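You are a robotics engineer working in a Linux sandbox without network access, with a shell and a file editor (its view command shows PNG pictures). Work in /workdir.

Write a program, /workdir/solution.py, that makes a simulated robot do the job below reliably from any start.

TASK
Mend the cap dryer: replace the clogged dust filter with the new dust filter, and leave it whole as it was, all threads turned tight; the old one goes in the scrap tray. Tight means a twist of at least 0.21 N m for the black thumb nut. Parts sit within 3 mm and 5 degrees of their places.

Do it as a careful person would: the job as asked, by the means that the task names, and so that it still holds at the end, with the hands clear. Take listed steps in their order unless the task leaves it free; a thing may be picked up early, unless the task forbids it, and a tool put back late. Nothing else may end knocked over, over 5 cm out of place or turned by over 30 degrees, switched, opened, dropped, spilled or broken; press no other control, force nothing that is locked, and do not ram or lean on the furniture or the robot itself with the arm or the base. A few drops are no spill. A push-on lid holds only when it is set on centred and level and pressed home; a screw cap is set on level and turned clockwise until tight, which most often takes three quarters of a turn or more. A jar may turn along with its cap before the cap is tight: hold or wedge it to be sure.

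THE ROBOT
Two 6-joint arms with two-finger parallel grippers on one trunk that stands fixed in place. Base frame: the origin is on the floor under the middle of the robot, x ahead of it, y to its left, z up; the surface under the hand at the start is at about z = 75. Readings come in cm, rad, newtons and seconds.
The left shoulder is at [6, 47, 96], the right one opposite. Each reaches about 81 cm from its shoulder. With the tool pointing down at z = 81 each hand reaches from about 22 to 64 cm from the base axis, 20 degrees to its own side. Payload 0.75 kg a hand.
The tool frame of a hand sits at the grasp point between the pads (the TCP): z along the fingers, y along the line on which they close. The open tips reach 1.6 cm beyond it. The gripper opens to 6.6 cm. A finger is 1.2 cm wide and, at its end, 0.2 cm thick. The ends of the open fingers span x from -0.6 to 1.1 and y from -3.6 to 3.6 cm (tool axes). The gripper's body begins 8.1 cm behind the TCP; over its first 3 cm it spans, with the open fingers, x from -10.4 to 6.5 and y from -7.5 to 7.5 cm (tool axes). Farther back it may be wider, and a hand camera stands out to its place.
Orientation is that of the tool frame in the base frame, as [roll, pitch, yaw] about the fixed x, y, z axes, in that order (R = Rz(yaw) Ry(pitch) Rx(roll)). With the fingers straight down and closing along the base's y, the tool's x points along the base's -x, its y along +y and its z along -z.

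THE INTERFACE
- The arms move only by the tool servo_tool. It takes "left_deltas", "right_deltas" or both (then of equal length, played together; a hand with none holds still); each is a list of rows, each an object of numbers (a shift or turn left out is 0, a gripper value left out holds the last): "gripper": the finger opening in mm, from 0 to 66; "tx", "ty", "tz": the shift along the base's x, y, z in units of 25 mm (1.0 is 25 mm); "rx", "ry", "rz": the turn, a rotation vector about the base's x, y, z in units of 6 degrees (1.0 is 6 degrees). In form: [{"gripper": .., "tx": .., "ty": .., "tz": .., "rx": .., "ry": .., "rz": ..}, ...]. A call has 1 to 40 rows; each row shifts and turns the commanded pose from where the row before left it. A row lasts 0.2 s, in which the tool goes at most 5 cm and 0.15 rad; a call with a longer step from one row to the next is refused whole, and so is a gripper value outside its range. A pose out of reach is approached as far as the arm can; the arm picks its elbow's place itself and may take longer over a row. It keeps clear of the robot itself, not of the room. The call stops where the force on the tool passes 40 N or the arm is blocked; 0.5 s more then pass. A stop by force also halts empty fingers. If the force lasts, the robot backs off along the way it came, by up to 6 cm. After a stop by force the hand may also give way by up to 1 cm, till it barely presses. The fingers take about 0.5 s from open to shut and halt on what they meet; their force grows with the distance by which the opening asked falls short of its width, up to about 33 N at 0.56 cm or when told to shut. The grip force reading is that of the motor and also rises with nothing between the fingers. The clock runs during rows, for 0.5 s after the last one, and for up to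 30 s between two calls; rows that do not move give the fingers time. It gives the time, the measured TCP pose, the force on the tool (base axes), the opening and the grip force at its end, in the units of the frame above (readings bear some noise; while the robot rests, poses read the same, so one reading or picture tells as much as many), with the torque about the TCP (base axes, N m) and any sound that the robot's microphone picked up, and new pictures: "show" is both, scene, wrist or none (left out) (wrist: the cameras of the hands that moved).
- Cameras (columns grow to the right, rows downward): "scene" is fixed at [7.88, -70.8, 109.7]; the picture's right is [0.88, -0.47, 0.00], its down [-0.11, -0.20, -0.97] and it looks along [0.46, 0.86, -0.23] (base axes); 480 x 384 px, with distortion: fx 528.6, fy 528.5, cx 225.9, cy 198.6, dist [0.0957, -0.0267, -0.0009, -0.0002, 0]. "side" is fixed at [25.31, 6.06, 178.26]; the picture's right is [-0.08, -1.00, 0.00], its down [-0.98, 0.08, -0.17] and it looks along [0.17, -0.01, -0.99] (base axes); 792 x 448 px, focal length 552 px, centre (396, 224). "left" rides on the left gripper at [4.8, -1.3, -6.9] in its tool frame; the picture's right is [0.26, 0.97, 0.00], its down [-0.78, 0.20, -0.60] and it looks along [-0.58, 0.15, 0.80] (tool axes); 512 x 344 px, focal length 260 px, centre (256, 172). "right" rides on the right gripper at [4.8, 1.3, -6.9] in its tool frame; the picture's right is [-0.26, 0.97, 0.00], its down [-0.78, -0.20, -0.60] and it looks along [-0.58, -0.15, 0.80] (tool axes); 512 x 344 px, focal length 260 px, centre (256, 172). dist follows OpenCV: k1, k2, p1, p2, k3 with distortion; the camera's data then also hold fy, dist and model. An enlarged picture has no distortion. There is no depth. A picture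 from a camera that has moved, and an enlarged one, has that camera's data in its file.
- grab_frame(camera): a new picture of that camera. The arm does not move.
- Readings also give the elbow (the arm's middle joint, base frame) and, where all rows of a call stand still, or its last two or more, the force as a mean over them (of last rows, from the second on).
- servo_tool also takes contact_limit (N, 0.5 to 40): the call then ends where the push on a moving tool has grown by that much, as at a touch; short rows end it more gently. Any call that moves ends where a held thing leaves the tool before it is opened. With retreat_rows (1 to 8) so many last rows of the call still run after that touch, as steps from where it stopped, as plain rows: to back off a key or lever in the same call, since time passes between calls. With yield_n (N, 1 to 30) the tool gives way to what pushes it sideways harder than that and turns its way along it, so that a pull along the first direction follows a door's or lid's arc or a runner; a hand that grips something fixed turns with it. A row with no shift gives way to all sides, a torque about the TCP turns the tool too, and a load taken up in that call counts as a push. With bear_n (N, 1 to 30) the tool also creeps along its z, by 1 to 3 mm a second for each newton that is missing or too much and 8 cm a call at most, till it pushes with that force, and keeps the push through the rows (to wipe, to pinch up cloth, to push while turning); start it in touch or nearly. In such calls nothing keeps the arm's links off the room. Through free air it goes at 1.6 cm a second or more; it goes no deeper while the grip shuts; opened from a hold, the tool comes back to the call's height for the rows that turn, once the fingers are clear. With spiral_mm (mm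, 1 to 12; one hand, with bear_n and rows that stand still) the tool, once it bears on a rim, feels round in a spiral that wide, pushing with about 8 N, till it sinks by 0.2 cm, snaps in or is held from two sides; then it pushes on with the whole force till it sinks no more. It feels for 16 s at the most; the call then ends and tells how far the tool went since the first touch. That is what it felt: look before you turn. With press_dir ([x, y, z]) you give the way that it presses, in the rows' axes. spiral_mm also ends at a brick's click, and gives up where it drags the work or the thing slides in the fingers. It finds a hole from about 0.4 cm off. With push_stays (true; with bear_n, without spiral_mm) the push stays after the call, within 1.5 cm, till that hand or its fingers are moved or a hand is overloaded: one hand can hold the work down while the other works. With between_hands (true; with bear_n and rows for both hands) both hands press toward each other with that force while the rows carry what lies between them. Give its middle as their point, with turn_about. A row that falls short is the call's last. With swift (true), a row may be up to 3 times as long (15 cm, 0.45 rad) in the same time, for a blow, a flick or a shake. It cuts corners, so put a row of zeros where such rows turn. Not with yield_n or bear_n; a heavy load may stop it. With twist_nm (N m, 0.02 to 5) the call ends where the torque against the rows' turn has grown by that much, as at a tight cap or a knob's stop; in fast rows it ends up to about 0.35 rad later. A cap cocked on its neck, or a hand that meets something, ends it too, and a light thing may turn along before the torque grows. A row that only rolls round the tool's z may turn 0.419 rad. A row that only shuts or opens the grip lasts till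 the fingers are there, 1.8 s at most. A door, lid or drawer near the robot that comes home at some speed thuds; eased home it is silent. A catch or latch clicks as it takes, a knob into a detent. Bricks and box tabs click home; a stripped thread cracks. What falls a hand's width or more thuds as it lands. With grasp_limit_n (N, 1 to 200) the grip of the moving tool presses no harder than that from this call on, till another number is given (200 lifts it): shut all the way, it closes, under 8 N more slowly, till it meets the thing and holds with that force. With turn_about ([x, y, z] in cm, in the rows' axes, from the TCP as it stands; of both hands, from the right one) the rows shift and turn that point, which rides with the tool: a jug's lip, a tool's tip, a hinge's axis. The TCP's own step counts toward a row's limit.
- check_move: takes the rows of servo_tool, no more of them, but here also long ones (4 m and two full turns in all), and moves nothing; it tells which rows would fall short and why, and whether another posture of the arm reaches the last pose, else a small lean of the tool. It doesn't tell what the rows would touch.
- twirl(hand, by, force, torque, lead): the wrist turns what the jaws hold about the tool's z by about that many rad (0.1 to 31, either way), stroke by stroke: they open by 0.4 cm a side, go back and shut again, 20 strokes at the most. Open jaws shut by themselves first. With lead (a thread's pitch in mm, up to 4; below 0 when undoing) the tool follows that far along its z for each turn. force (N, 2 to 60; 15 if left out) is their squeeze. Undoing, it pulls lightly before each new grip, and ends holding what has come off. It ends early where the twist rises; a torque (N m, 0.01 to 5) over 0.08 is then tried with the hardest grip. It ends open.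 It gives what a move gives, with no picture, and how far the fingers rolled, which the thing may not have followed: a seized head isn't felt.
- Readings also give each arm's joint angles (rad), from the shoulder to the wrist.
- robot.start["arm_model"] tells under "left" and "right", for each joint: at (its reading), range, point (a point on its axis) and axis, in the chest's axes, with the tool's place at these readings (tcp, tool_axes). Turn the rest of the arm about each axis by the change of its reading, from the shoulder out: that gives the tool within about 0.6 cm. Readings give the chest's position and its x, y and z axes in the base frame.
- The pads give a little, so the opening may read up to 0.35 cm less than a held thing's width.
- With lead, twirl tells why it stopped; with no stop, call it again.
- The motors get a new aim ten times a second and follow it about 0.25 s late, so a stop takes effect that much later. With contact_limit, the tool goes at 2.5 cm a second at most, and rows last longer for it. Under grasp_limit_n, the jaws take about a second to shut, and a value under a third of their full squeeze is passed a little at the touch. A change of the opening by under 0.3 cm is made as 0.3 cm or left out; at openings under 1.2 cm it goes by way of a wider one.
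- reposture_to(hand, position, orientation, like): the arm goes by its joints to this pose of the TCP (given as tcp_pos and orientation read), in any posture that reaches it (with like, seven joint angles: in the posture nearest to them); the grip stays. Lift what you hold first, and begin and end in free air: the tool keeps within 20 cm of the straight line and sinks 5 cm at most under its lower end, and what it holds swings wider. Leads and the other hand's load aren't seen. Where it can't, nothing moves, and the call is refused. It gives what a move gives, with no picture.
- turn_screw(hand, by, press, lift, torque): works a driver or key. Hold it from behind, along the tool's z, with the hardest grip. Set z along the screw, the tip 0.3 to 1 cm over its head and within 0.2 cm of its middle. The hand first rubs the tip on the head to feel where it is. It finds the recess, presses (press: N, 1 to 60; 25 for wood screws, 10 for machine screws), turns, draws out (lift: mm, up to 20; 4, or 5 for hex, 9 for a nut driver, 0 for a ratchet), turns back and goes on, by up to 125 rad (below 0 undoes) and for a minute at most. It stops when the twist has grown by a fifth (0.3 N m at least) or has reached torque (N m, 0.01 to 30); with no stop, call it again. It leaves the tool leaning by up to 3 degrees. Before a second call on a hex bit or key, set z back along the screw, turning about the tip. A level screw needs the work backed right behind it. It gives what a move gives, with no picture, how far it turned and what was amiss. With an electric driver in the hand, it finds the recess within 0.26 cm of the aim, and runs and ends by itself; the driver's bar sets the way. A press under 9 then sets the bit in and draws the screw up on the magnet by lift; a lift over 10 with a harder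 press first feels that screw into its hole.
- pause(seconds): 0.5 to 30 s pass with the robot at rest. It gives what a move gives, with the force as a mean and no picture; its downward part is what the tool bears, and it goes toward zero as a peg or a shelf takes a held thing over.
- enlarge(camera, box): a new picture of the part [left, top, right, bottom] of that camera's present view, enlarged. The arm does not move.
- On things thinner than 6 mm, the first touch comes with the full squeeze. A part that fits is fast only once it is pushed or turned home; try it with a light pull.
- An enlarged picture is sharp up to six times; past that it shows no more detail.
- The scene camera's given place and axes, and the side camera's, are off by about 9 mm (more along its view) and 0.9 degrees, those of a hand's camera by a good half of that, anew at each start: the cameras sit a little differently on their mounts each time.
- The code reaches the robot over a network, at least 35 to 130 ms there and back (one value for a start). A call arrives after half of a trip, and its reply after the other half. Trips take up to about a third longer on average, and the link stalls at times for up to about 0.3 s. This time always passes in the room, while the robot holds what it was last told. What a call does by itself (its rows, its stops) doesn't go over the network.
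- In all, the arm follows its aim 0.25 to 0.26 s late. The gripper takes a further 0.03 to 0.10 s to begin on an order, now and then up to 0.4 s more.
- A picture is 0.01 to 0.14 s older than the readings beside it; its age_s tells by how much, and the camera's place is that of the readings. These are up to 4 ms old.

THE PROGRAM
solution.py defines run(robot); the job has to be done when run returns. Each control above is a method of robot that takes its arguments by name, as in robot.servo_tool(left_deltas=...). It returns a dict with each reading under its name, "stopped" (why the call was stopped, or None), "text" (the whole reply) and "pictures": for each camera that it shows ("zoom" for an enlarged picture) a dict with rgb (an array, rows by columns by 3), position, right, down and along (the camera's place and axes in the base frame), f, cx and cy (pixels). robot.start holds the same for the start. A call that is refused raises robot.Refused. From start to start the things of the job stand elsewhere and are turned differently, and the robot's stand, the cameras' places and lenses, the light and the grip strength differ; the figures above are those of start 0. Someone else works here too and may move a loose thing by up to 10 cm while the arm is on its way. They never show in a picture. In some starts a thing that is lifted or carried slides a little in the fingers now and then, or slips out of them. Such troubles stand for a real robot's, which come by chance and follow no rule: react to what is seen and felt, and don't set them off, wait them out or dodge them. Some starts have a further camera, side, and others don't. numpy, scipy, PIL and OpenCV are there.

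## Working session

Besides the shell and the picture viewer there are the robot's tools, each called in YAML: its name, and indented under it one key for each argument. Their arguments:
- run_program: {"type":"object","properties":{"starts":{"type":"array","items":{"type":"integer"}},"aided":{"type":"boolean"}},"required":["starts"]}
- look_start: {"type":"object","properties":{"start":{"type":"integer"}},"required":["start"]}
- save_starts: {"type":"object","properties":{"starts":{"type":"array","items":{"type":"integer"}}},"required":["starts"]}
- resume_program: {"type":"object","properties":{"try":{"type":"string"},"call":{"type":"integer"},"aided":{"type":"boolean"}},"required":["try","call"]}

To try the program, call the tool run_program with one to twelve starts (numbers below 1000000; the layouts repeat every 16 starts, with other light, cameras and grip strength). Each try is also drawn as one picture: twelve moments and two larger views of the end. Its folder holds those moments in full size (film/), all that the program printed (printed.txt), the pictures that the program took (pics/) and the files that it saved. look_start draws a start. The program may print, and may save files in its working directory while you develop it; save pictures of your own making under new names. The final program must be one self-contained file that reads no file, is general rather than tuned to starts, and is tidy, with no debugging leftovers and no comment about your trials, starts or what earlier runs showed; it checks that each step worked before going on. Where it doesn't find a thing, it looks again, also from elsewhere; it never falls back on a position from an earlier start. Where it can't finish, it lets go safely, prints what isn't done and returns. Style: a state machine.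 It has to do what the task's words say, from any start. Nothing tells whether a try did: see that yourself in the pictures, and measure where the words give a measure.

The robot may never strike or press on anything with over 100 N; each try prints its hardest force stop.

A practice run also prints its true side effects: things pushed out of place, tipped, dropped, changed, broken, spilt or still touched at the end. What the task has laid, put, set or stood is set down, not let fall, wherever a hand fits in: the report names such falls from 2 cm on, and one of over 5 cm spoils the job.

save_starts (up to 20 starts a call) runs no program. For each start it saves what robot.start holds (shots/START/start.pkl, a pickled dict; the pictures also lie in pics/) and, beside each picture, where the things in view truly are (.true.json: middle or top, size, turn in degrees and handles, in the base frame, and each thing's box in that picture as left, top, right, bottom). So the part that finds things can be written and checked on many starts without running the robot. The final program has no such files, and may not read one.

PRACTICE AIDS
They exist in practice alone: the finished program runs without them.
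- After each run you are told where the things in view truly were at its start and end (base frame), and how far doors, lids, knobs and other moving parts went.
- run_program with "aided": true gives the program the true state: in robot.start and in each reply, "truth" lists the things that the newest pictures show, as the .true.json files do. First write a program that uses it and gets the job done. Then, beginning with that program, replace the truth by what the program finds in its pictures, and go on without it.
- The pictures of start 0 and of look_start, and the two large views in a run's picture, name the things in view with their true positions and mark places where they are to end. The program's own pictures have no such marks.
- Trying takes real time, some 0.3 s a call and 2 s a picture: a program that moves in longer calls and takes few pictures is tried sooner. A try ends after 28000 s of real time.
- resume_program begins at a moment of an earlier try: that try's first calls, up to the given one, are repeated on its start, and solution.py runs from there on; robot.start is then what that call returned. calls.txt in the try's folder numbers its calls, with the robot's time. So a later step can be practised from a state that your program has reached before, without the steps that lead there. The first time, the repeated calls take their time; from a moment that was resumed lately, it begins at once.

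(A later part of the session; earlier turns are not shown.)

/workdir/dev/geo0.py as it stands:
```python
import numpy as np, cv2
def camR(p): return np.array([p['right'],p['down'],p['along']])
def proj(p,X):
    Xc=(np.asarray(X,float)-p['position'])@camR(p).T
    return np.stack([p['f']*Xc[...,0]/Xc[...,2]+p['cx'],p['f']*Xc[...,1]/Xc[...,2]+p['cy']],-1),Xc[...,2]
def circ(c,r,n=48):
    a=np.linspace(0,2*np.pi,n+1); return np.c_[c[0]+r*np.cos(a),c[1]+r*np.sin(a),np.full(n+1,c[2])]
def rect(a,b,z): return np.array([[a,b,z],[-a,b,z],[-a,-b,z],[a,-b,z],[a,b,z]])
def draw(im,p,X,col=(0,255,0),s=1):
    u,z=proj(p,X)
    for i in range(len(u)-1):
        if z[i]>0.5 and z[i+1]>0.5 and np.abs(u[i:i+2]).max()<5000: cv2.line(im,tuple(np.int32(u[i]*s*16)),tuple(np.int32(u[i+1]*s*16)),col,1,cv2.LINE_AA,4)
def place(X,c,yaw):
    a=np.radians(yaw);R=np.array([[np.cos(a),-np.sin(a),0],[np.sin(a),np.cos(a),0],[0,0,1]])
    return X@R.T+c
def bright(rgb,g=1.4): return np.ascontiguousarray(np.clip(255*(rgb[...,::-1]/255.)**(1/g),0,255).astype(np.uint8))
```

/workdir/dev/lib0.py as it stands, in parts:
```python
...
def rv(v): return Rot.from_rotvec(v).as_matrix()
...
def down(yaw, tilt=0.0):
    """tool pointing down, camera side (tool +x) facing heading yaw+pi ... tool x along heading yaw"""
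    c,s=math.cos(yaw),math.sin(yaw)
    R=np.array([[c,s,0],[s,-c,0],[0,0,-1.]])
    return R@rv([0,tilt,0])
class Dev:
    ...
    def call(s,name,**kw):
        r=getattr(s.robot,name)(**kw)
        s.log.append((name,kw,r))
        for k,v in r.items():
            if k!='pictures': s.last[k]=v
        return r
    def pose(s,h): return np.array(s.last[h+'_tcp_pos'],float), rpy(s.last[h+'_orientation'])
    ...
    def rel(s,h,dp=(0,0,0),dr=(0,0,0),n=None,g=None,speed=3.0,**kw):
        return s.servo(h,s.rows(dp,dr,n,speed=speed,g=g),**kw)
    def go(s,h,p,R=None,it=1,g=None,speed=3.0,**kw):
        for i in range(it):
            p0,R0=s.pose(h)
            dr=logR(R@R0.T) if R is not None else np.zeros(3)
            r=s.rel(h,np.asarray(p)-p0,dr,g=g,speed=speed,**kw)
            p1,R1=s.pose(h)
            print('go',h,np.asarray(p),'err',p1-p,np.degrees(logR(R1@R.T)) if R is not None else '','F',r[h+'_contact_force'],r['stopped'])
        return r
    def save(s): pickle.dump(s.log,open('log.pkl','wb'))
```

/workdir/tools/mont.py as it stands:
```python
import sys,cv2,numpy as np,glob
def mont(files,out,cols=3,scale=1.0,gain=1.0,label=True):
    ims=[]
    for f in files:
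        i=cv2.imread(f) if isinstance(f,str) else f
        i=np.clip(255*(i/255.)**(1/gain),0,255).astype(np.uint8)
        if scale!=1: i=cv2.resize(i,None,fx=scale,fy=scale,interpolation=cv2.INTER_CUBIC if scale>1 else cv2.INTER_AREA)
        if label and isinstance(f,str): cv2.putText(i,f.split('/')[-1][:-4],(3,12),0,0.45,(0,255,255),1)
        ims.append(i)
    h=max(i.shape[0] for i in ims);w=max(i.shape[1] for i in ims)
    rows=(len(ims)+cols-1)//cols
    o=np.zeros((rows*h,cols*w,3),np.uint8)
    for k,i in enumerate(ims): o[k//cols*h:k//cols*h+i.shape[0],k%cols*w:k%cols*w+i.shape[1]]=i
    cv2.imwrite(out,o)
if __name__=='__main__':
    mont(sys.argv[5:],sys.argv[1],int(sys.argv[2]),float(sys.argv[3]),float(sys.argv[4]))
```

View /workdir/v/a.png

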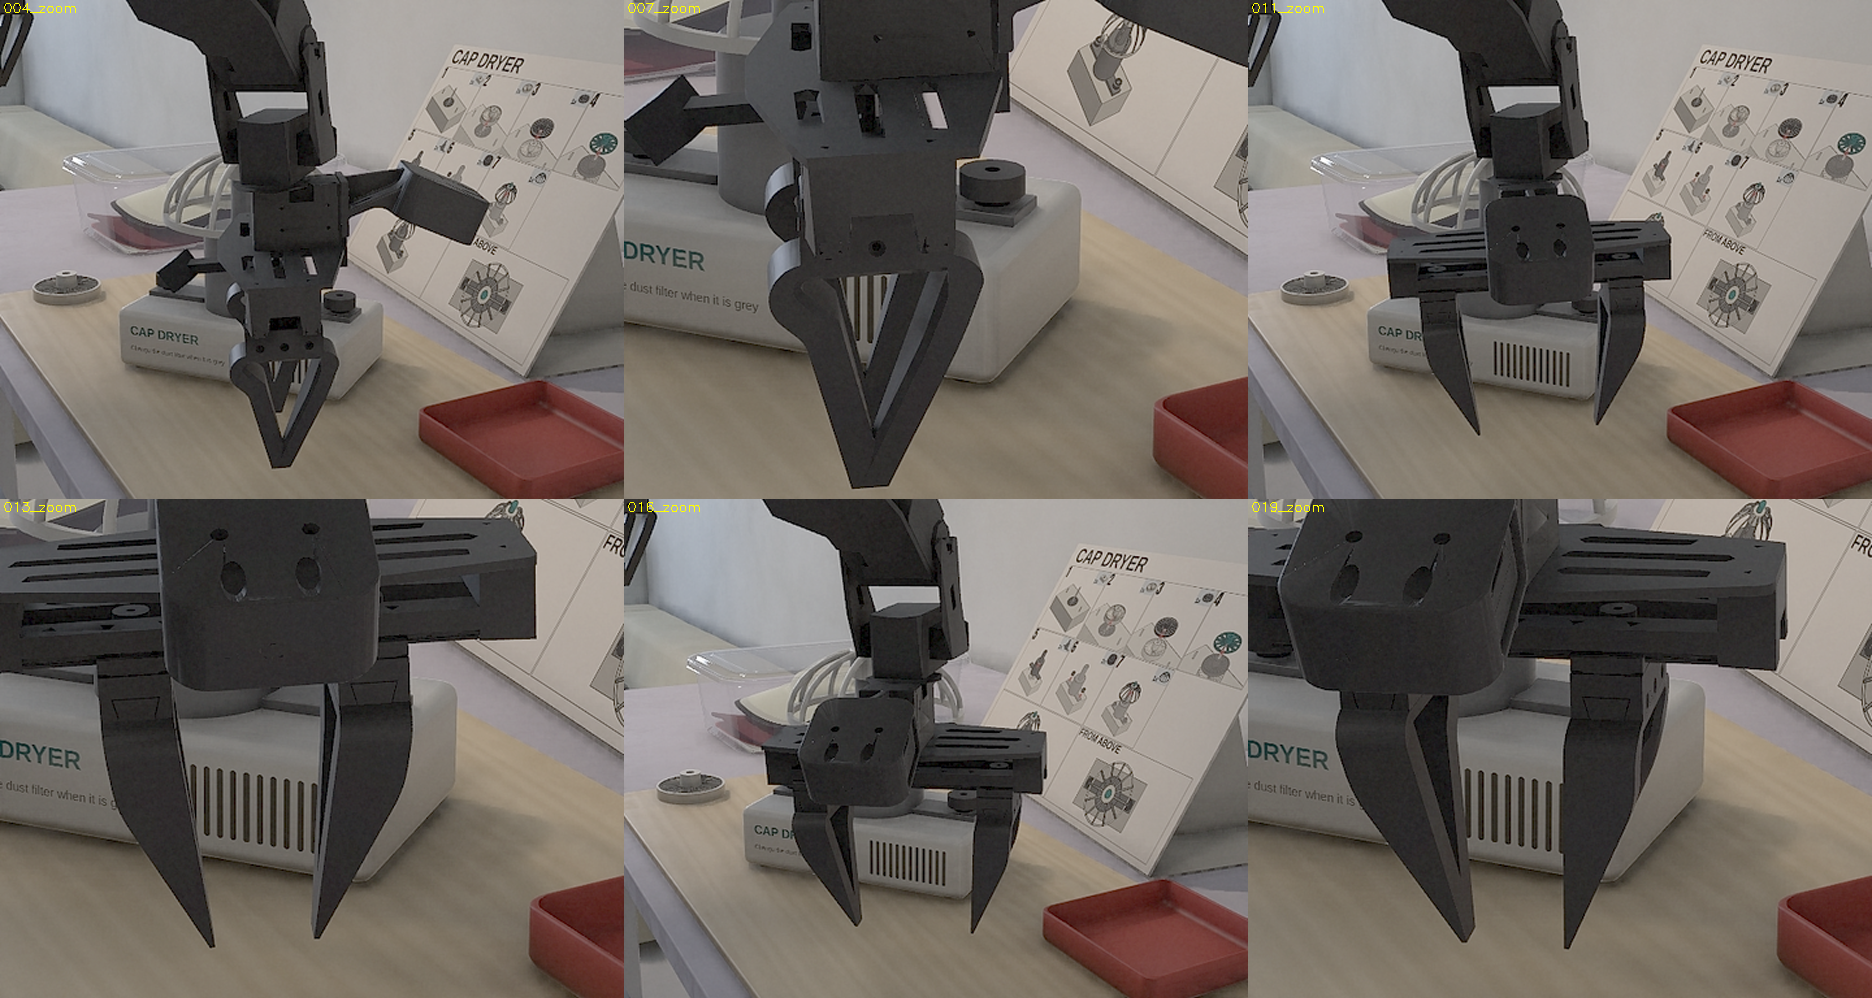

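```bash
cd /workdir; cat > solution.py <<'E'
import sys; sys.path.insert(0,'/workdir/dev')
from lib0 import *
from geo0 import *
def run(robot):
    sys.stdout=open('log.txt','w')
    d=Dev(robot); h='right'
    d.go('left',(30,35,100),down(np.pi))
    R=down(np.radians(-90),-0.6)
    d.go(h,(36,-12,90),R,g=0)
    d.go(h,(36,-9,79.5),R,g=0,it=2)
    for i in range(12):
        r=d.rel(h,(0,1,0),n=3)
        b=[t for t in d.call('grab_frame',camera='side')['truth'] if t['name']=='dryer base'] if i>4 else None
        print(r[h+'_tcp_pos'],r[h+'_contact_force'],r['stopped'],b and (b[0]['centre'],b[0]['yaw']))
    d.rel(h,(0,-6,0))
    d.go(h,(33,-24,100),down(np.pi),g=66)
    for by in (1.0,2.0,-4.0):
        r=d.call('twirl',hand=h,by=by,lead=1); print(r['text'])
    d.save()
E
```

```text
(no output)
```

run_program:
  starts: [7]
  aided: true

```text
start 7: the program ran to its end; ended at 35 s after 28 calls; force stops 0; side effects: none; picture: runs/006_start7/film.png
truly, at the start (base frame, cm): dryer base middle [36.8, 8.6, 81.5], turned -94.0 degrees; dust filter middle [35.6, 27.6, 77.0], turned -3.0 degrees; air hood middle [36.8, 8.6, 88.0], turned -94.0 degrees; dome cage middle [36.8, 8.6, 93.1], turned -94.0 degrees; black thumb nut middle [37.4, 16.8, 82.5], turned -94.0 degrees; black thumb nut middle [36.2, 0.4, 82.5], turned -94.0 degrees; dryer scrap top [53.6, -20.1, 76.2], turned -90.0 degrees; box lid middle [56.3, 50.8, 85.0], turned -88.0 degrees; baseball cap middle [59.4, 50.4, 82.4], its own corners [[46.5, 58.4, 78.8], [46.5, 44.1, 77.7], [67.3, 43.0, 81.0], [67.0, 56.6, 83.2]], 71% lying open; cap dryer board middle [43.5, 4.4, 75.4], turned -90.0 degrees; baseball cap middle [57.2, 51.4, 79.9], its own corners [[42.3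, 58.0, 76.5], [43.3, 43.0, 76.3], [64.3, 43.8, 76.5], [70.0, 60.7, 81.2]], 68% lying open; storage box middle [56.3, 50.8, 80.0], turned -88.0 degrees; scrap tray middle [53.6, -20.1, 77.0], turned -90.0 degrees
truly, at the end (base frame, cm): dryer base middle [37.2, 13.4, 81.5], turned -95.0 degrees; dust filter middle [36.2, 32.1, 77.0], turned -4.0 degrees; air hood middle [37.2, 13.4, 88.0], turned -95.0 degrees; dome cage middle [37.1, 13.3, 93.1], turned -95.0 degrees; black thumb nut middle [37.8, 21.6, 82.5], turned -95.0 degrees; black thumb nut middle [36.5, 5.3, 82.5], turned -95.0 degrees; dryer scrap top [53.5, -15.9, 76.2], turned -91.0 degrees; scrap tray middle [53.5, -15.9, 77.0], turned -91.0 degrees; box lid middle [56.3, 50.8, 85.0], turned -88.0 degrees; baseball cap middle [59.4, 50.5, 82.4], its own corners [[46.5, 58.5, 78.8], [46.5, 44.1, 77.7], [67.3, 43.0, 81.0], [67.0, 56.6, 83.2]], 71% lying open; baseball cap middle [57.2, 51.4, 79.9], its own corners [[42.4, 58.0, 76.5], [43.3, 43.1, 76.3], [64.3, 43.8, 76.5], [70.0, 60.7, 81.2]], 68% lying open; cap brush middle [50.9, -42.8, 76.6], turned -62.0 degrees; storage box middle [56.3, 50.8, 80.0], turned -88.0 degrees; cap dryer board middle [43.8, 8.8, 75.4], turned -91.0 degrees
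```

```bash
cd /workdir; grep -v -E "^(left_|chest|right_elbow)" runs/006_start7/log.txt | cut -c1-300
```

```text
go left [ 30  35 100] err [ 0.02 -0.16  0.27] [-0.09 -0.11  0.21] F [7.2, -3.3, 2.5] None
go right [ 36 -12  90] err [-0.17 -0.13  0.5 ] [-0.06  0.83  0.79] F [-0.8, 1.2, 3.4] None
go right [36.  -9.  79.5] err [-0.41 -0.49 -0.48] [-0.17  0.98  0.08] F [-5.8, -4.2, 4.4] None
go right [36.  -9.  79.5] err [ 0.    0.   -0.17] [ 0.    0.17 -0.01] F [-4.5, -5.0, 2.3] None
[36.07, -8.02, 79.51] [-5.9, -6.3, 3.7] None None
[36.0, -6.88, 79.64] [-6.6, -6.4, 4.0] None None
[36.04, -5.97, 79.52] [-5.3, -6.2, 2.8] None None
[36.03, -5.07, 79.6] [-5.0, -6.9, 3.0] None None
[36.09, -4.04, 79.52] [-6.4, -6.7, 2.8] None None
[36.15, -3.18, 79.56] [-6.1, -7.5, 3.5] None ([36.8, 8.6, 81.5], -94.0)
[36.84, -3.1, 79.14] [-8.2, -15.0, 3.1] None ([36.8, 8.6, 81.5], -94.0)
[37.28, -2.52, 79.11] [-7.6, -15.5, 3.5] None ([36.8, 9.2, 81.5], -94.0)
[37.15, -1.2, 79.05] [-8.1, -14.8, 3.3] None ([36.9, 10.5, 81.5], -94.0)
[37.0, -0.06, 79.05] [-8.0, -14.4, 3.4] None ([37.0, 11.7, 81.5], -94.0)
[37.07, 0.96, 79.14] [-7.9, -14.9, 2.8] None ([37.1, 12.7, 81.5], -94.0)
[37.22, 1.7, 78.86] [-9.5, -17.5, 3.3] None ([37.2, 13.4, 81.5], -95.0)
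go right [ 33 -24 100] err [0.27 0.35 0.64] [-2.21  0.16  0.55] F [-0.2, 0.2, -5.8] None
t: 30.9
right_tcp_pos: [33.36, -23.74, 101.0]
right_orientation: [-3.103, 0.002, -3.129]
right_contact_force: [0.7, 0.0, -3.7]
right_mean force: [0.71, 0.41, -3.67]
right_moment: [0.07, -0.11, 0.01]
right_gripper_width: 0.0
right_finger_force: 20.5
right_joint angles: [0.721, 0.028, 0.0, 1.705, -0.03, 1.433, 0.714]
fingers rolled: 0.0
strokes: 0
stopped: the jaws are shut, and hold nothing
t: 33.0
right_tcp_pos: [33.37, -23.73, 101.04]
right_orientation: [-3.105, 0.002, -3.129]
right_contact_force: [2.0, 0.4, -2.7]
right_mean force: [1.06, 0.62, -2.83]
right_moment: [0.05, -0.05, 0.04]
right_gripper_width: 0.0
right_finger_force: 20.5
right_joint angles: [0.721, 0.028, 0.0, 1.705, -0.03, 1.433, 0.714]
fingers rolled: 0.0
strokes: 0
stopped: the jaws are shut, and hold nothing
t: 35.0
right_tcp_pos: [33.37, -23.71, 101.07]
right_orientation: [-3.105, 0.003, -3.129]
right_contact_force: [1.3, 1.0, -2.7]
right_mean force: [1.25, 0.76, -2.42]
right_moment: [0.07, -0.07, 0.04]
right_gripper_width: 0.0
right_finger_force: 20.5
right_joint angles: [0.721, 0.026, 0.0, 1.703, -0.03, 1.433, 0.714]
fingers rolled: 0.0
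strokes: 0
stopped: the jaws are shut, and hold nothing
```

```bash
cd /workdir; cat > solution.py <<'E'
import sys; sys.path.insert(0,'/workdir/dev')
from lib0 import *
from geo0 import *
def run(robot):
    sys.stdout=open('log.txt','w')
    d=Dev(robot)
    for h,y in (('left',30),('right',-22)):
        p,_=d.pose(h)
        d.go(h,(30,y,max(p[2],104)),down(np.pi))
        d.go(h,(34,y,90),down(np.pi,0.3))
        for g in (66,44,24,8):
            d.rel(h,g=g,n=4,show='wrist')
            if g in (66,24): d.call('enlarge',camera=h,box=[100,40,412,250])
    d.save()
E
```

```text
(no output)
```

run_program:
  starts: [4,8,15]
  aided: true

```text
start 4: the program ran to its end; ended at 19 s after 16 calls; force stops 0; side effects: none; picture: runs/007_start4/film.png
truly, at the start (base frame, cm): dryer base middle [34.0, 10.4, 81.5], turned -103.0 degrees; dust filter middle [29.4, 32.5, 77.0], turned 156.0 degrees; air hood middle [34.0, 10.4, 88.0], turned -103.0 degrees; dome cage middle [34.0, 10.4, 93.1], turned -103.0 degrees; black thumb nut middle [35.9, 18.4, 82.5], turned -103.0 degrees; black thumb nut middle [32.2, 2.4, 82.5], turned -103.0 degrees; dryer scrap top [46.4, -11.9, 76.2], turned -90.0 degrees; cap dryer board middle [36.6, 12.6, 75.4], turned -90.0 degrees; scrap tray middle [46.4, -11.9, 77.0], turned -90.0 degrees; cap dryer leaflet middle [70.8, 7.0, 88.3], turned -91.0 degrees; box lid middle [51.3, 60.8, 85.0], turned -88.0 degrees
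truly, at the end (base frame, cm): dryer base middle [34.0, 10.4, 81.5], turned -103.0 degrees; dust filter middle [29.4, 32.5, 77.0], turned 156.0 degrees; air hood middle [34.0, 10.4, 88.0], turned -103.0 degrees; dome cage middle [34.0, 10.4, 93.1], turned -103.0 degrees; black thumb nut middle [35.9, 18.4, 82.5], turned -103.0 degrees; black thumb nut middle [32.2, 2.4, 82.5], turned -103.0 degrees; dryer scrap top [46.4, -11.9, 76.2], turned -90.0 degrees; scrap tray middle [46.4, -11.9, 77.0], turned -90.0 degrees; cap brush middle [45.9, -32.8, 76.6], turned -62.0 degrees; cap dryer board middle [36.6, 12.6, 75.4], turned -90.0 degrees; lint roller roll middle [47.2, -50.7, 77.6], turned to 0.0 degrees (shut 0.0, open 360.0); box lid middle [51.3, 60.8, 85.0], turned -88.0 degrees; baseball cap middle [54.4, 60.4, 82.4], its own corners [[41.5, 68.4, 78.8], [41.5, 54.1, 77.7], [62.3, 53.0, 81.0], [62.0, 66.6, 83.2]], 71% lying open; baseball cap middle [52.2, 61.4, 79.9], its own corners [[37.3, 68.0, 76.5], [38.3, 53.0, 76.3], [59.3, 53.8, 76.5], [65.0, 70.7, 81.2]], 68% lying open; baseball cap middle [51.9, 61.4, 79.6], its own corners [[38.3, 68.6, 75.6], [38.9, 53.2, 75.6], [59.7, 55.3, 76.4], [59.8, 68.9, 76.6]], 70% lying open; sponge middle [64.0, -38.5, 76.6]
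truly, parts that move: lint roller roll turns from 0 (shut) to 360 (open) degrees: 0 at the start, 0 to 0 on the way, 0 at the end

start 8: the program ran to its end; ended at 19 s after 16 calls; force stops 0; side effects: none; picture: runs/007_start8/film.png
truly, at the start (base frame, cm): dryer base middle [31.6, 0.7, 81.5], turned -90.0 degrees; dust filter middle [32.5, 28.5, 77.0], turned -135.0 degrees; air hood middle [31.6, 0.7, 88.0], turned -90.0 degrees; dome cage middle [31.6, 0.7, 93.1], turned -90.0 degrees; black thumb nut middle [31.6, 8.9, 82.5], turned -90.0 degrees; black thumb nut middle [31.5, -7.5, 82.5], turned -90.0 degrees; dryer scrap top [46.9, -16.6, 76.2], turned -91.0 degrees; scrap tray middle [46.9, -16.6, 77.0], turned -91.0 degrees; cap dryer board middle [37.3, 8.1, 75.4], turned -91.0 degrees; cap brush middle [45.9, -37.8, 76.6], turned -62.0 degrees
truly, at the end (base frame, cm): dryer base middle [31.6, 0.7, 81.5], turned -90.0 degrees; dust filter middle [32.5, 28.5, 77.0], turned -135.0 degrees; air hood middle [31.6, 0.7, 88.0], turned -90.0 degrees; dome cage middle [31.6, 0.7, 93.1], turned -90.0 degrees; black thumb nut middle [31.6, 8.9, 82.5], turned -90.0 degrees; black thumb nut middle [31.5, -7.5, 82.5], turned -90.0 degrees; dryer scrap top [46.9, -16.6, 76.2], turned -91.0 degrees; scrap tray middle [46.9, -16.6, 77.0], turned -91.0 degrees; cap brush middle [45.9, -37.8, 76.6], turned -62.0 degrees; cap dryer board middle [37.3, 8.1, 75.4], turned -91.0 degrees; box lid middle [51.3, 55.8, 85.0], turned -88.0 degrees; baseball cap middle [54.4, 55.4, 82.4], its own corners [[41.5, 63.4, 78.8], [41.5, 49.1, 77.7], [62.3, 48.0, 81.0], [62.0, 61.6, 83.2]], 71% lying open; baseball cap middle [52.2, 56.4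, 79.9], its own corners [[37.3, 63.0, 76.5], [38.3, 48.0, 76.3], [59.3, 48.8, 76.5], [65.0, 65.7, 81.2]], 68% lying open; baseball cap middle [51.9, 56.4, 79.6], its own corners [[38.3, 63.6, 75.6], [38.9, 48.2, 75.6], [59.7, 50.3, 76.4], [59.8, 63.9, 76.6]], 70% lying open; storage box middle [51.3, 55.8, 80.0], turned -88.0 degrees; sponge middle [64.0, -43.5, 76.6]
truly, parts that move: lint roller roll turns from 0 (shut) to 360 (open) degrees: 0 at the start, 0 to 0 on the way, 0 at the end

start 15: the program ran to its end; ended at 19 s after 16 calls; force stops 0; side effects: none; picture: runs/007_start15/film.png
truly, at the start (base frame, cm): dryer base middle [31.3, 5.1, 81.5], turned -101.0 degrees; dust filter middle [34.8, 32.2, 77.0], turned 87.0 degrees; air hood middle [31.3, 5.1, 88.0], turned -101.0 degrees; dome cage middle [31.3, 5.1, 93.1], turned -101.0 degrees; black thumb nut middle [32.9, 13.1, 82.5], turned -101.0 degrees; black thumb nut middle [29.7, -3.0, 82.5], turned -101.0 degrees; dryer scrap top [47.8, -17.4, 76.2], turned -91.0 degrees; scrap tray middle [47.8, -17.4, 77.0], turned -91.0 degrees; cap dryer board middle [38.2, 7.3, 75.4], turned -91.0 degrees; cap brush middle [45.9, -37.8, 76.6], turned -62.0 degrees; cap dryer leaflet middle [70.8, 16.3, 88.3], turned -85.0 degrees
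truly, at the end (base frame, cm): dryer base middle [31.3, 5.1, 81.5], turned -101.0 degrees; dust filter middle [34.8, 32.2, 77.0], turned 87.0 degrees; air hood middle [31.3, 5.1, 88.0], turned -101.0 degrees; dome cage middle [31.3, 5.1, 93.1], turned -101.0 degrees; black thumb nut middle [32.9, 13.1, 82.5], turned -101.0 degrees; black thumb nut middle [29.7, -3.0, 82.5], turned -101.0 degrees; scrap tray middle [47.8, -17.4, 77.0], turned -91.0 degrees; cap brush middle [45.9, -37.8, 76.6], turned -62.0 degrees; cap dryer board middle [38.2, 7.3, 75.4], turned -91.0 degrees; box lid middle [51.3, 55.8, 85.0], turned -88.0 degrees; baseball cap middle [54.4, 55.4, 82.4], its own corners [[41.5, 63.4, 78.8], [41.5, 49.1, 77.7], [62.3, 48.0, 81.0], [62.0, 61.6, 83.2]], 71% lying open; baseball cap middle [52.2, 56.4, 79.9], its own corners [[37.3, 63.0, 76.5], [38.3, 48.0, 76.3], [59.3, 48.8, 76.5], [65.0, 65.7, 81.2]], 68% lying open; baseball cap middle [51.9, 56.4, 79.6], its own corners [[38.3, 63.6, 75.6], [38.9, 48.2, 75.6], [59.7, 50.3, 76.4], [59.8, 63.9, 76.6]], 70% lying open; storage box middle [51.3, 55.8, 80.0], turned -88.0 degrees; lint roller roll middle [47.2, -55.7, 77.6], turned to 0.0 degrees (shut 0.0, open 360.0); cap dryer leaflet middle [70.8, 16.3, 88.3], turned -85.0 degrees
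truly, parts that move: lint roller roll turns from 0 (shut) to 360 (open) degrees: 0 at the start, 0 to 0 on the way, 0 at the end
```

```bash
cd /workdir; ls runs; python3 tools/mont.py v/a.png 2 1.7 2.0 runs/007_start4/pics/*zoom.png
```

```text
002_start6
003_start7
004_start7
005_start0
006_start7
007_start15
007_start4
007_start8
```

View /workdir/v/a.png

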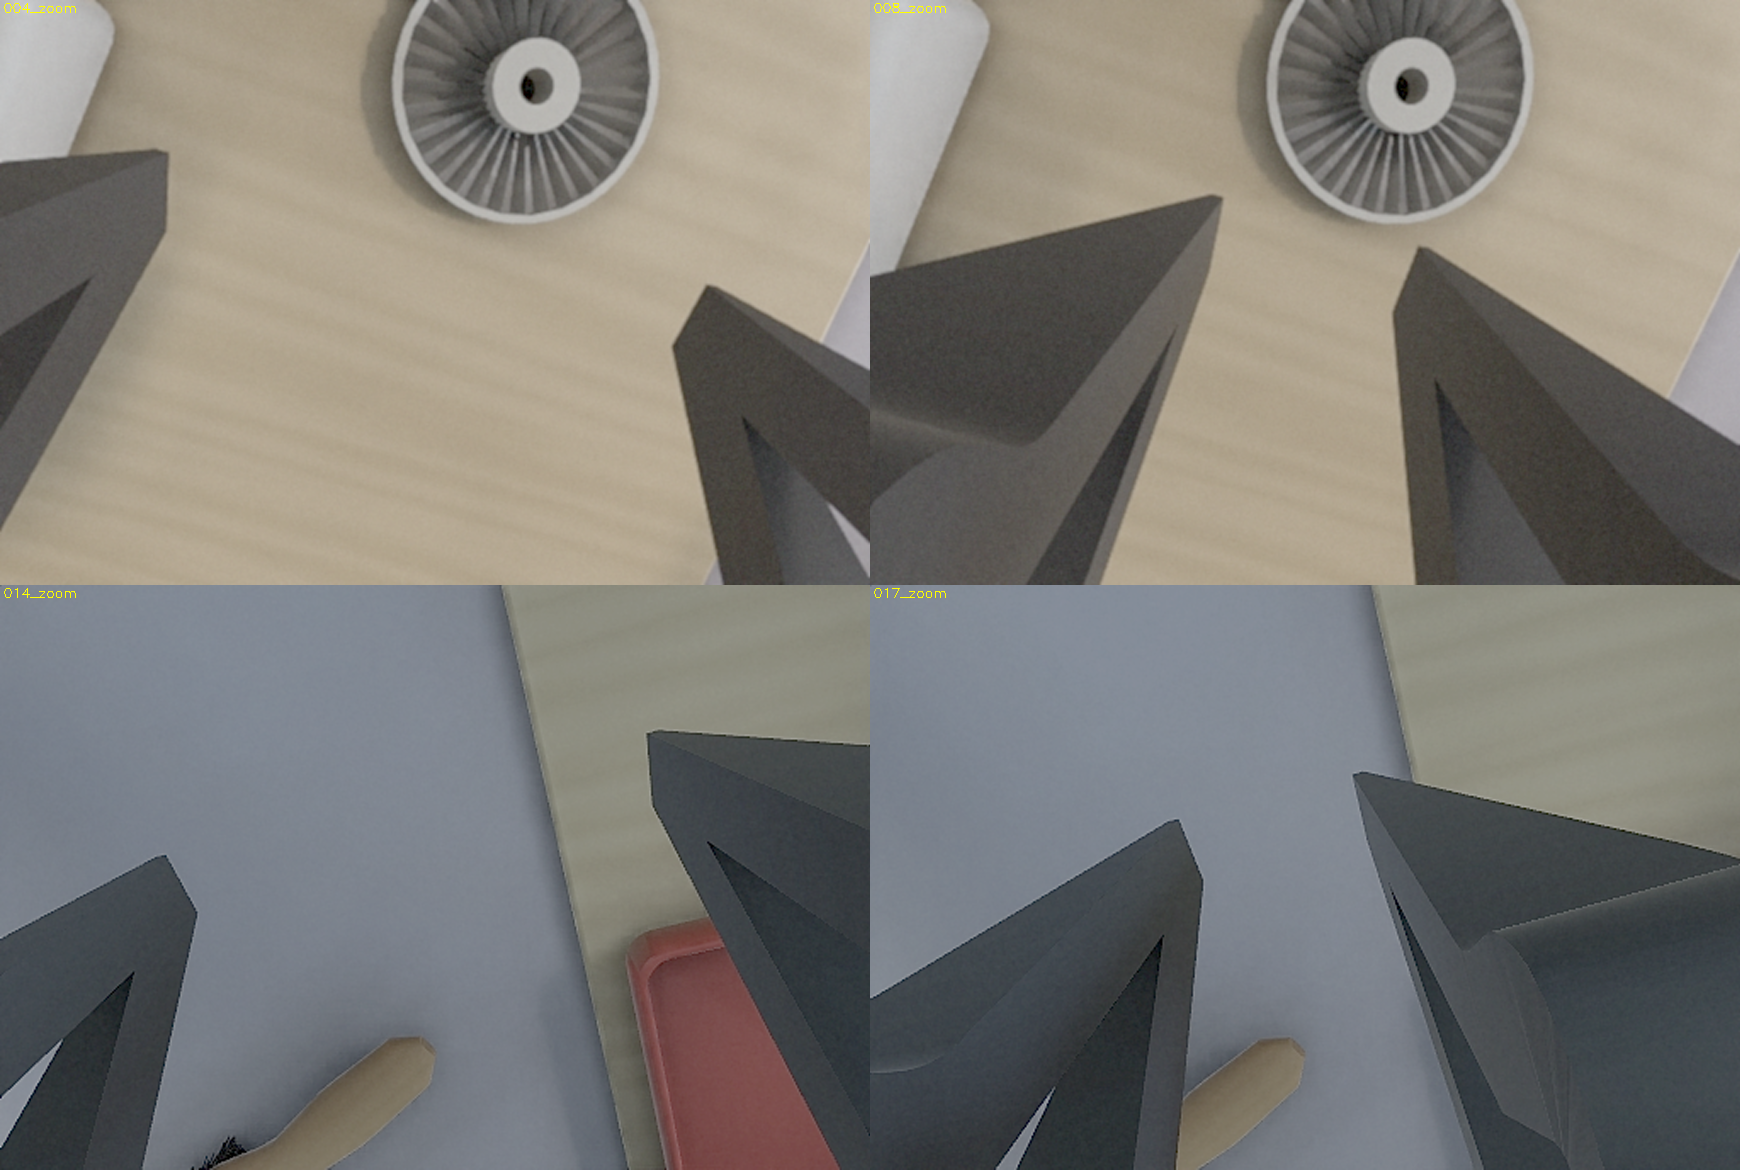

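```bash
cd /workdir; cat > dev/fing0.py <<'E'
import sys; sys.path[:0]=['/workdir/dev','/workdir/tools']
from geo0 import *; from lib0 import *; from mont import mont; import pickle
from scipy.optimize import least_squares
NOM={'left':(np.array([4.77,-1.26,-7.0]),np.array([[0.256,0.967,0],[-0.776,0.205,-0.596],[-0.577,0.153,0.802]])),
     'right':(np.array([4.77,1.26,-7.0]),np.array([[-0.256,0.967,0],[-0.776,-0.205,-0.596],[-0.577,-0.153,0.802]]))}
for k,(t,M) in NOM.items():
    U,_,V=np.linalg.svd(M); NOM[k]=(t,(U@V).T)
def lines(m,w):
    a,y0,th,kx,ki,ko,dz=m; out=[]
    for s in (-1,1):
        y=w/2+y0
        L=np.linspace(0.25,3.2,14)[:,None]
        T=np.array([0,s*y,1.6])+np.linspace(-.38,.38,6)[:,None]*[1,0,0]
        out.append((T,np.array([1.,0,0]),np.array([0,s*.3,-1])))
        dB=np.array([-kx,s*ki,-1]); out.append((np.array([-a,s*y,1.6])+L*dB,dB,np.array([1,s*.3,0])))
        dA=np.array([kx,s*ko,-1]); out.append((np.array([a,s*(y+th),1.6+dz])+L*dA,dA,np.array([-1,-s*.5,0])))
    P=np.vstack([o[0] for o in out]); D=np.vstack([np.tile(o[1],(len(o[0]),1)) for o in out]); I=np.vstack([np.tile(o[2],(len(o[0]),1)) for o in out])
    return P,D,I
def pr(p,R,t,X):
    Xc=(X-t)@R; return np.stack([p['f']*Xc[...,0]/Xc[...,2]+p['cx'],p['f']*Xc[...,1]/Xc[...,2]+p['cy']],-1)
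def samp(im,u): 
    u=(u-0.5).astype(np.float32); return cv2.remap(im,u[...,0],u[...,1],cv2.INTER_LINEAR,borderMode=cv2.BORDER_REPLICATE)
def geom(p,R,t,m,w):
    P,D,I=lines(m,w); u=pr(p,R,t,P); d=pr(p,R,t,P+.01*D)-u; d/=np.linalg.norm(d,axis=-1,keepdims=True)
    n=np.stack([-d[...,1],d[...,0]],-1)
    c=np.where(P[:,1:2]<0,u[:34].mean(0),u[34:].mean(0))
    n*=np.sign(((u-c)*n).sum(-1))[:,None]
    return u,d,n
def gray(p): return cv2.GaussianBlur(np.log(p['rgb'].astype(np.float32).mean(2)+12),(0,0),0.8)
def coarse(p,h,m,w):
    t0,R=NOM[h]; g=gray(p); ax=np.arange(-1.3,1.31,.13)
    G=np.stack(np.meshgrid(ax,ax,ax),-1).reshape(-1,3)
    u0,d,n=geom(p,R,t0,m,w); P,_,_=lines(m,w)
    u=pr(p,R,(t0+G)[:,None],P[None])
    sc=np.clip(samp(g,u+4*n)-samp(g,u-4*n),-.5,.6).mean(1)
    return t0+G[sc.argmax()]
def find(p,R,t,m,w,r):
    g=gray(p); u,d,n=geom(p,R,t,m,w); o=np.arange(-r,r+.01,.25)
    g=np.exp(g)
    prof=sum(samp(g,(u+k*d)[:,None]+o[None,:,None]*n[:,None]) for k in (-1,0,1))/3
    gr=prof[:,4:]-prof[:,:-4]; o=o[2:-2]; i=gr.argmax(1).clip(1,len(o)-2); k=np.arange(len(u))
    a,b,c=gr[k,i-1],gr[k,i],gr[k,i+1]; s=o[i]+.25*np.clip(.5*(a-c)/np.minimum(a-2*b+c,-1e-6),-1,1)
    ok=(b>4)&(u[:,0]>3)&(u[:,0]<509)&(u[:,1]>3)&(u[:,1]<341)
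    return u+s[:,None]*n,n,ok
if __name__=='__main__':
    cams=[]
    for run,st in (('004',7),('007',4),('007',8),('007',15)):
        L=pickle.load(open(f'runs/{run}_start{st}/log.pkl','rb'))
        for h in ('left','right'):
            obs=[];w={x:L[0][2][x+'_gripper_width'] for x in ('left','right')}
            for n,kw,r in L[:10] if run=='004' else L:
                for x in w: w[x]=r.get(x+'_gripper_width',w[x])
                if h in r.get('pictures',{}) and w[h]>1.9: obs.append((r['pictures'][h],w[h]))
            cams.append([h,obs,st])
    for st in (0,1,2,3,5,6,9,10,11,12,13,14):
        d=pickle.load(open(f'shots/{st}/start.pkl','rb'))
        for h in ('left','right'): cams.append([h,[(d['pictures'][h],d[h+'_gripper_width'])],st])
    m=np.array([.6,0,.12,.33,.1,.55,0])
    x=np.array([np.r_[coarse(c[1][0][0],c[0],m,c[1][0][1])-NOM[c[0]][0],0,0,0] for c in cams])
    pose=lambda c,v:(rv(v[3:])@NOM[c[0]][1],NOM[c[0]][0]+v[:3])
    for r in (14,10,6,4,3):
        M=[[find(p,*pose(c,v),m,w,r*p['f']/260) for p,w in c[1]] for c,v in zip(cams,x)]
        def res(z):
            mm=z[:7];o=[]
            for c,v,Mc in zip(cams,z[7:].reshape(-1,6),M):
                for (p,w),(q,n,ok) in zip(c[1],Mc):
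                    o.append((((pr(p,*pose(c,v),lines(mm,w)[0])-q)*n).sum(1)*ok)/.4)
                o.append(v/np.array([.4,.4,.4,.007,.007,.007])*.5)
            return np.concatenate(o+[[mm[6]/.02]])
        S=least_squares(res,np.r_[m,x.ravel()],loss='soft_l1',max_nfev=12); m=S.x[:7]; x=S.x[7:].reshape(-1,6)
        print(r,np.round(m,3).tolist(),np.median(np.abs(S.fun))*.4)
    for c,v in zip(cams,x): print(c[2],c[0],len(c[1]),v[:3],np.degrees(v[3:]))
    print(x[:,:3].mean(0),np.degrees(x[:,3:].mean(0)),x[:,:3].std(0),np.degrees(x[:,3:].std(0)))
    ims=[]
    for c,v in list(zip(cams,x))[2:6]:
        for p,w in c[1][1:4:2]:
            im=cv2.resize(bright(p['rgb']),None,fx=1.5,fy=1.5)
            for q in geom(p,*pose(c,v),m,w)[0]: cv2.circle(im,tuple(np.int32((q*1.5-.5)*16)),20,(0,255,0),-1,cv2.LINE_AA,4)
            ims.append(im[30:400,100:700])
    mont(ims[:6],'v/a.png',3)
E
time python3 dev/fing0.py
```

```text
14 [0.551, -0.032, 0.108, 0.216, 0.055, 0.464, -0.029] 0.6245346944195811
10 [0.556, -0.037, 0.11, 0.223, 0.06, 0.458, -0.027] 0.4469744212392064
6 [0.524, -0.014, 0.391, 0.27, 0.079, 0.364, -0.264] 0.17065576836846322
4 [0.485, -0.003, 0.214, 0.274, 0.09, 0.422, 0.063] 0.10460993634348648
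3 [0.497, -0.003, 0.225, 0.273, 0.089, 0.423, -0.0] 0.10962570385254589
7 left 5 [-0.17 -0.56  0.93] [ 0.59 -3.45  0.23]
7 right 1 [-0.1  -0.02  0.16] [-0.12 -4.17 -0.29]
4 left 4 [-0.17  0.12  0.97] [ 0.19 -3.87  0.14]
4 right 4 [ 0.08  0.24 -0.05] [-0.47 -3.63 -0.07]
8 left 4 [ 0.68 -0.18  0.12] [-0.24 -3.56 -0.28]
8 right 4 [ 0.1  -0.59  0.74] [ 0.22 -3.78 -0.46]
15 left 4 [0.34 0.26 0.73] [ 0.25 -3.57 -0.14]
15 right 4 [ 0.06 -0.21  0.18] [-0.13 -3.42 -0.23]
0 left 1 [ 1.34  0.55 -0.02] [ 0.39 -3.46  0.09]
0 right 1 [0.15 0.63 0.68] [-0.05 -3.41  0.05]
1 left 1 [0.66 0.03 0.33] [-0.52 -3.95 -0.17]
1 right 1 [ 0.96  0.33 -0.58] [-0.32 -3.44  0.01]
2 left 1 [ 0.3  -0.48  1.04] [ 0.47 -3.15  0.23]
2 right 1 [0.26 0.07 0.48] [ 0.57 -3.31 -0.12]
3 left 1 [-0.42  0.67  1.  ] [ 0.36 -3.25 -0.07]
3 right 1 [ 0.79  0.35 -1.72] [-5.49 -1.62 -0.72]
5 left 1 [0.26 0.68 0.32] [ 0.31 -3.66 -0.29]
5 right 1 [ 0.42 -0.03  0.43] [-0.19 -3.45 -0.64]
6 left 1 [-0.2  -0.01  0.81] [ 0.37 -4.29  1.01]
6 right 1 [ 0.86  0.39 -0.37] [-0.46 -3.31 -0.14]
9 left 1 [-0.17  0.02  1.03] [-0.13 -3.62 -0.06]
9 right 1 [-0.35 -0.48  0.55] [ 0.27 -3.63  0.46]
10 left 1 [-0.19  0.08  0.49] [ 0.15 -3.78  0.09]
10 right 1 [-0.11 -0.16  1.02] [-0.03 -3.85  0.01]
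11 left 1 [ 1.03  0.06 -0.61] [-0.58 -3.28 -0.21]
11 right 1 [-0.1   0.05  0.49] [-0.18 -3.54  0.3 ]
12 left 1 [ 0.46 -0.07  0.03] [-0.34 -3.14 -0.3 ]
12 right 1 [-0.   -0.36  0.74] [ 0.48 -3.67  0.82]
13 left 1 [ 0.86 -0.69  0.98] [ 0.51 -3.06  0.33]
13 right 1 [ 0.62 -0.55 -0.71] [ 0.03 -3.4   0.6 ]
14 left 1 [0.22 0.21 0.55] [ 0.  -3.6 -0.2]
14 right 1 [-0.11 -0.14  0.75] [ 0.01 -3.73  0.18]
[0.26 0.01 0.36] [-0.13 -3.5   0.  ] [0.44 0.37 0.62] [1.02 0.44 0.37]
real	3m11.391s
user	3m20.993s
sys	0m0.880s
```

View /workdir/v/a.png

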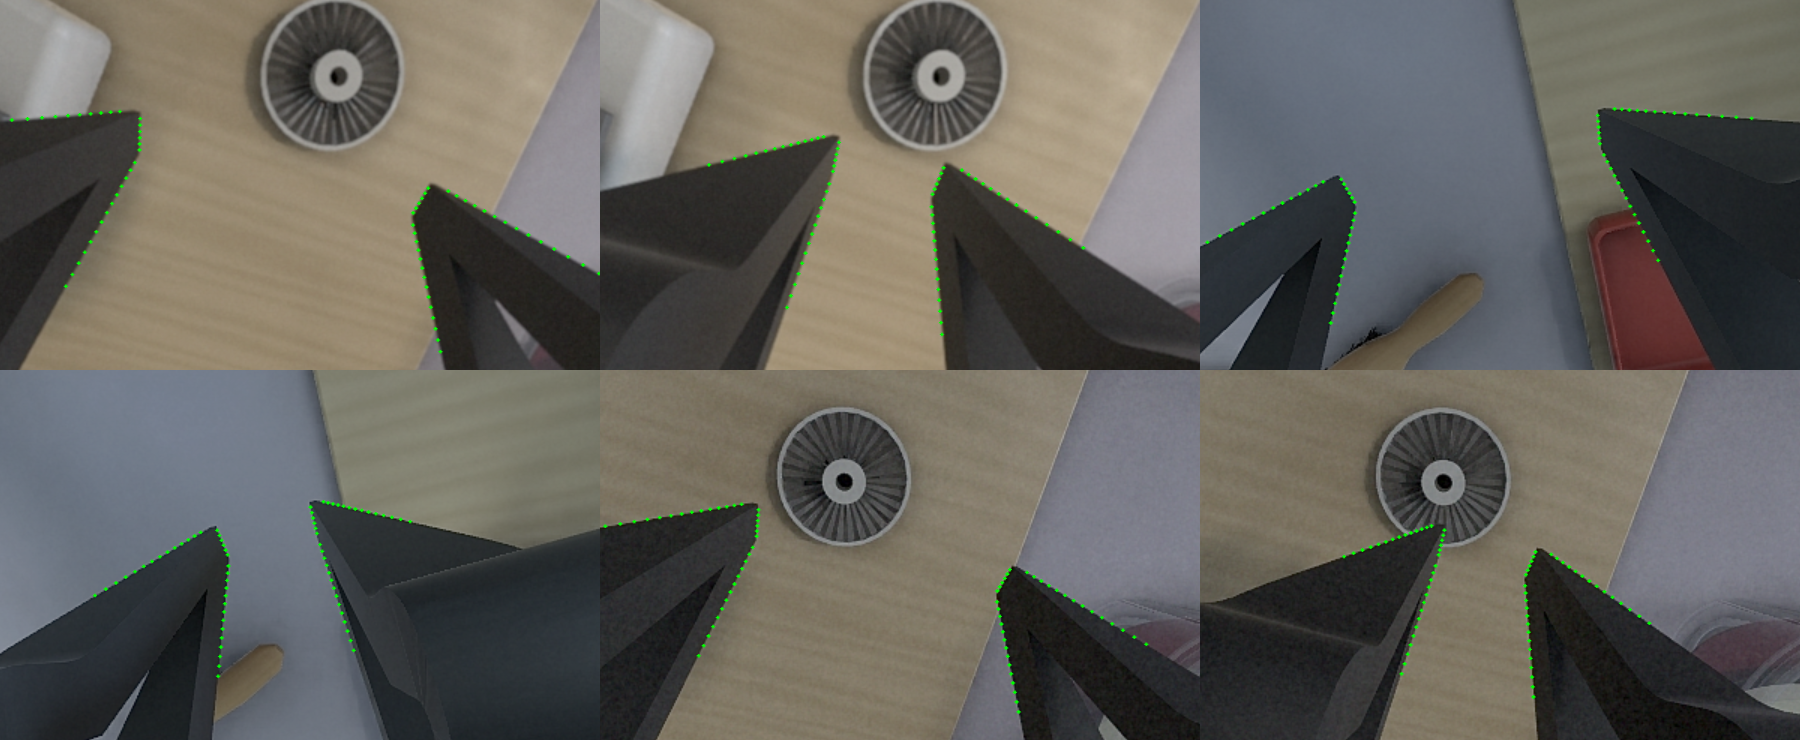

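```bash
cd /workdir; cat > solution.py <<'E'
import sys; sys.path.insert(0,'/workdir/dev')
from lib0 import *
from geo0 import *
def run(robot):
    sys.stdout=open('log.txt','w')
    d=Dev(robot)
    T={t['name']:t for t in robot.start['truth']}
    c=np.array(T['dryer base']['centre'])
    rng=np.random.default_rng(1)
    d.go('right',(28,-35,108),down(np.pi))
    for h,sy in (('left',1),('right',-1)):
        p,_=d.pose(h)
        d.go(h,(p[0],p[1],106),down(np.pi))
        for g in (24,44,66): d.rel(h,g=g,n=4,show='wrist')
        for k in range(22):
            while True:
                yaw=np.radians(180-sy*rng.uniform(-10,120)); tilt=rng.uniform(-.25,.35)
                R=rv([rng.normal()*.08,rng.normal()*.08,0])@down(yaw,tilt)
                z=rng.uniform(101,106)
                ray=R@np.array([-.3,0,.95]); cam=np.array([c[0],c[1],82])-ray*(z+7-82)/abs(ray[2])
                P=cam-R@np.array([4.8,0,-7])+rng.normal(size=3)*[2,2,0]
                W=P-20*R[:,2]
                if np.linalg.norm(W-[6,47*sy,96])<58.5 and P[2]>101: break
            d.go(h,P,R,show='wrist')
            if k%4==0:
                for dp in ((0,0,1.5),(0,0,-1.5)): d.rel(h,dp,n=2,show='wrist')
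        d.go(h,(28,35*sy,108),down(np.pi))
    d.save()
E
```

```text
(no output)
```

run_program:
  starts: [8]
  aided: true

```text
start 8: the program ran to its end; ended at 136 s after 79 calls; force stops 0; side effects: none; picture: runs/008_start8/film.png
truly, at the start (base frame, cm): dryer base middle [31.6, 0.7, 81.5], turned -90.0 degrees; dust filter middle [32.5, 28.5, 77.0], turned -135.0 degrees; air hood middle [31.6, 0.7, 88.0], turned -90.0 degrees; dome cage middle [31.6, 0.7, 93.1], turned -90.0 degrees; black thumb nut middle [31.6, 8.9, 82.5], turned -90.0 degrees; black thumb nut middle [31.5, -7.5, 82.5], turned -90.0 degrees; dryer scrap top [46.9, -16.6, 76.2], turned -91.0 degrees; scrap tray middle [46.9, -16.6, 77.0], turned -91.0 degrees; cap dryer board middle [37.3, 8.1, 75.4], turned -91.0 degrees; cap brush middle [45.9, -37.8, 76.6], turned -62.0 degrees
truly, at the end (base frame, cm): dryer base middle [31.6, 0.7, 81.5], turned -90.0 degrees; dust filter middle [32.5, 28.5, 77.0], turned -135.0 degrees; air hood middle [31.6, 0.7, 88.0], turned -90.0 degrees; dome cage middle [31.6, 0.7, 93.1], turned -90.0 degrees; black thumb nut middle [31.6, 8.9, 82.5], turned -90.0 degrees; black thumb nut middle [31.5, -7.5, 82.5], turned -90.0 degrees; dryer scrap top [46.9, -16.6, 76.2], turned -91.0 degrees; cap brush middle [45.9, -37.8, 76.6], turned -62.0 degrees; box lid middle [51.3, 55.8, 85.0], turned -88.0 degrees; baseball cap middle [54.4, 55.4, 82.4], its own corners [[41.5, 63.4, 78.8], [41.5, 49.1, 77.7], [62.3, 48.0, 81.0], [62.0, 61.6, 83.2]], 71% lying open; lint roller roll middle [47.2, -55.7, 77.6], turned to 0.0 degrees (shut 0.0, open 360.0); scrap tray middle [46.9, -16.6, 77.0], turned -91.0 degrees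; baseball cap middle [52.2, 56.4, 79.9], its own corners [[37.3, 63.0, 76.5], [38.3, 48.0, 76.3], [59.3, 48.8, 76.5], [65.0, 65.7, 81.2]], 68% lying open; baseball cap middle [51.9, 56.4, 79.6], its own corners [[38.3, 63.6, 75.6], [38.9, 48.2, 75.6], [59.7, 50.3, 76.4], [59.8, 63.9, 76.6]], 70% lying open; cap dryer board middle [37.3, 8.1, 75.4], turned -91.0 degrees; storage box middle [51.3, 55.8, 80.0], turned -88.0 degrees
truly, parts that move: lint roller roll turns from 0 (shut) to 360 (open) degrees: 0 at the start, 0 to 0 on the way, 0 at the end
```

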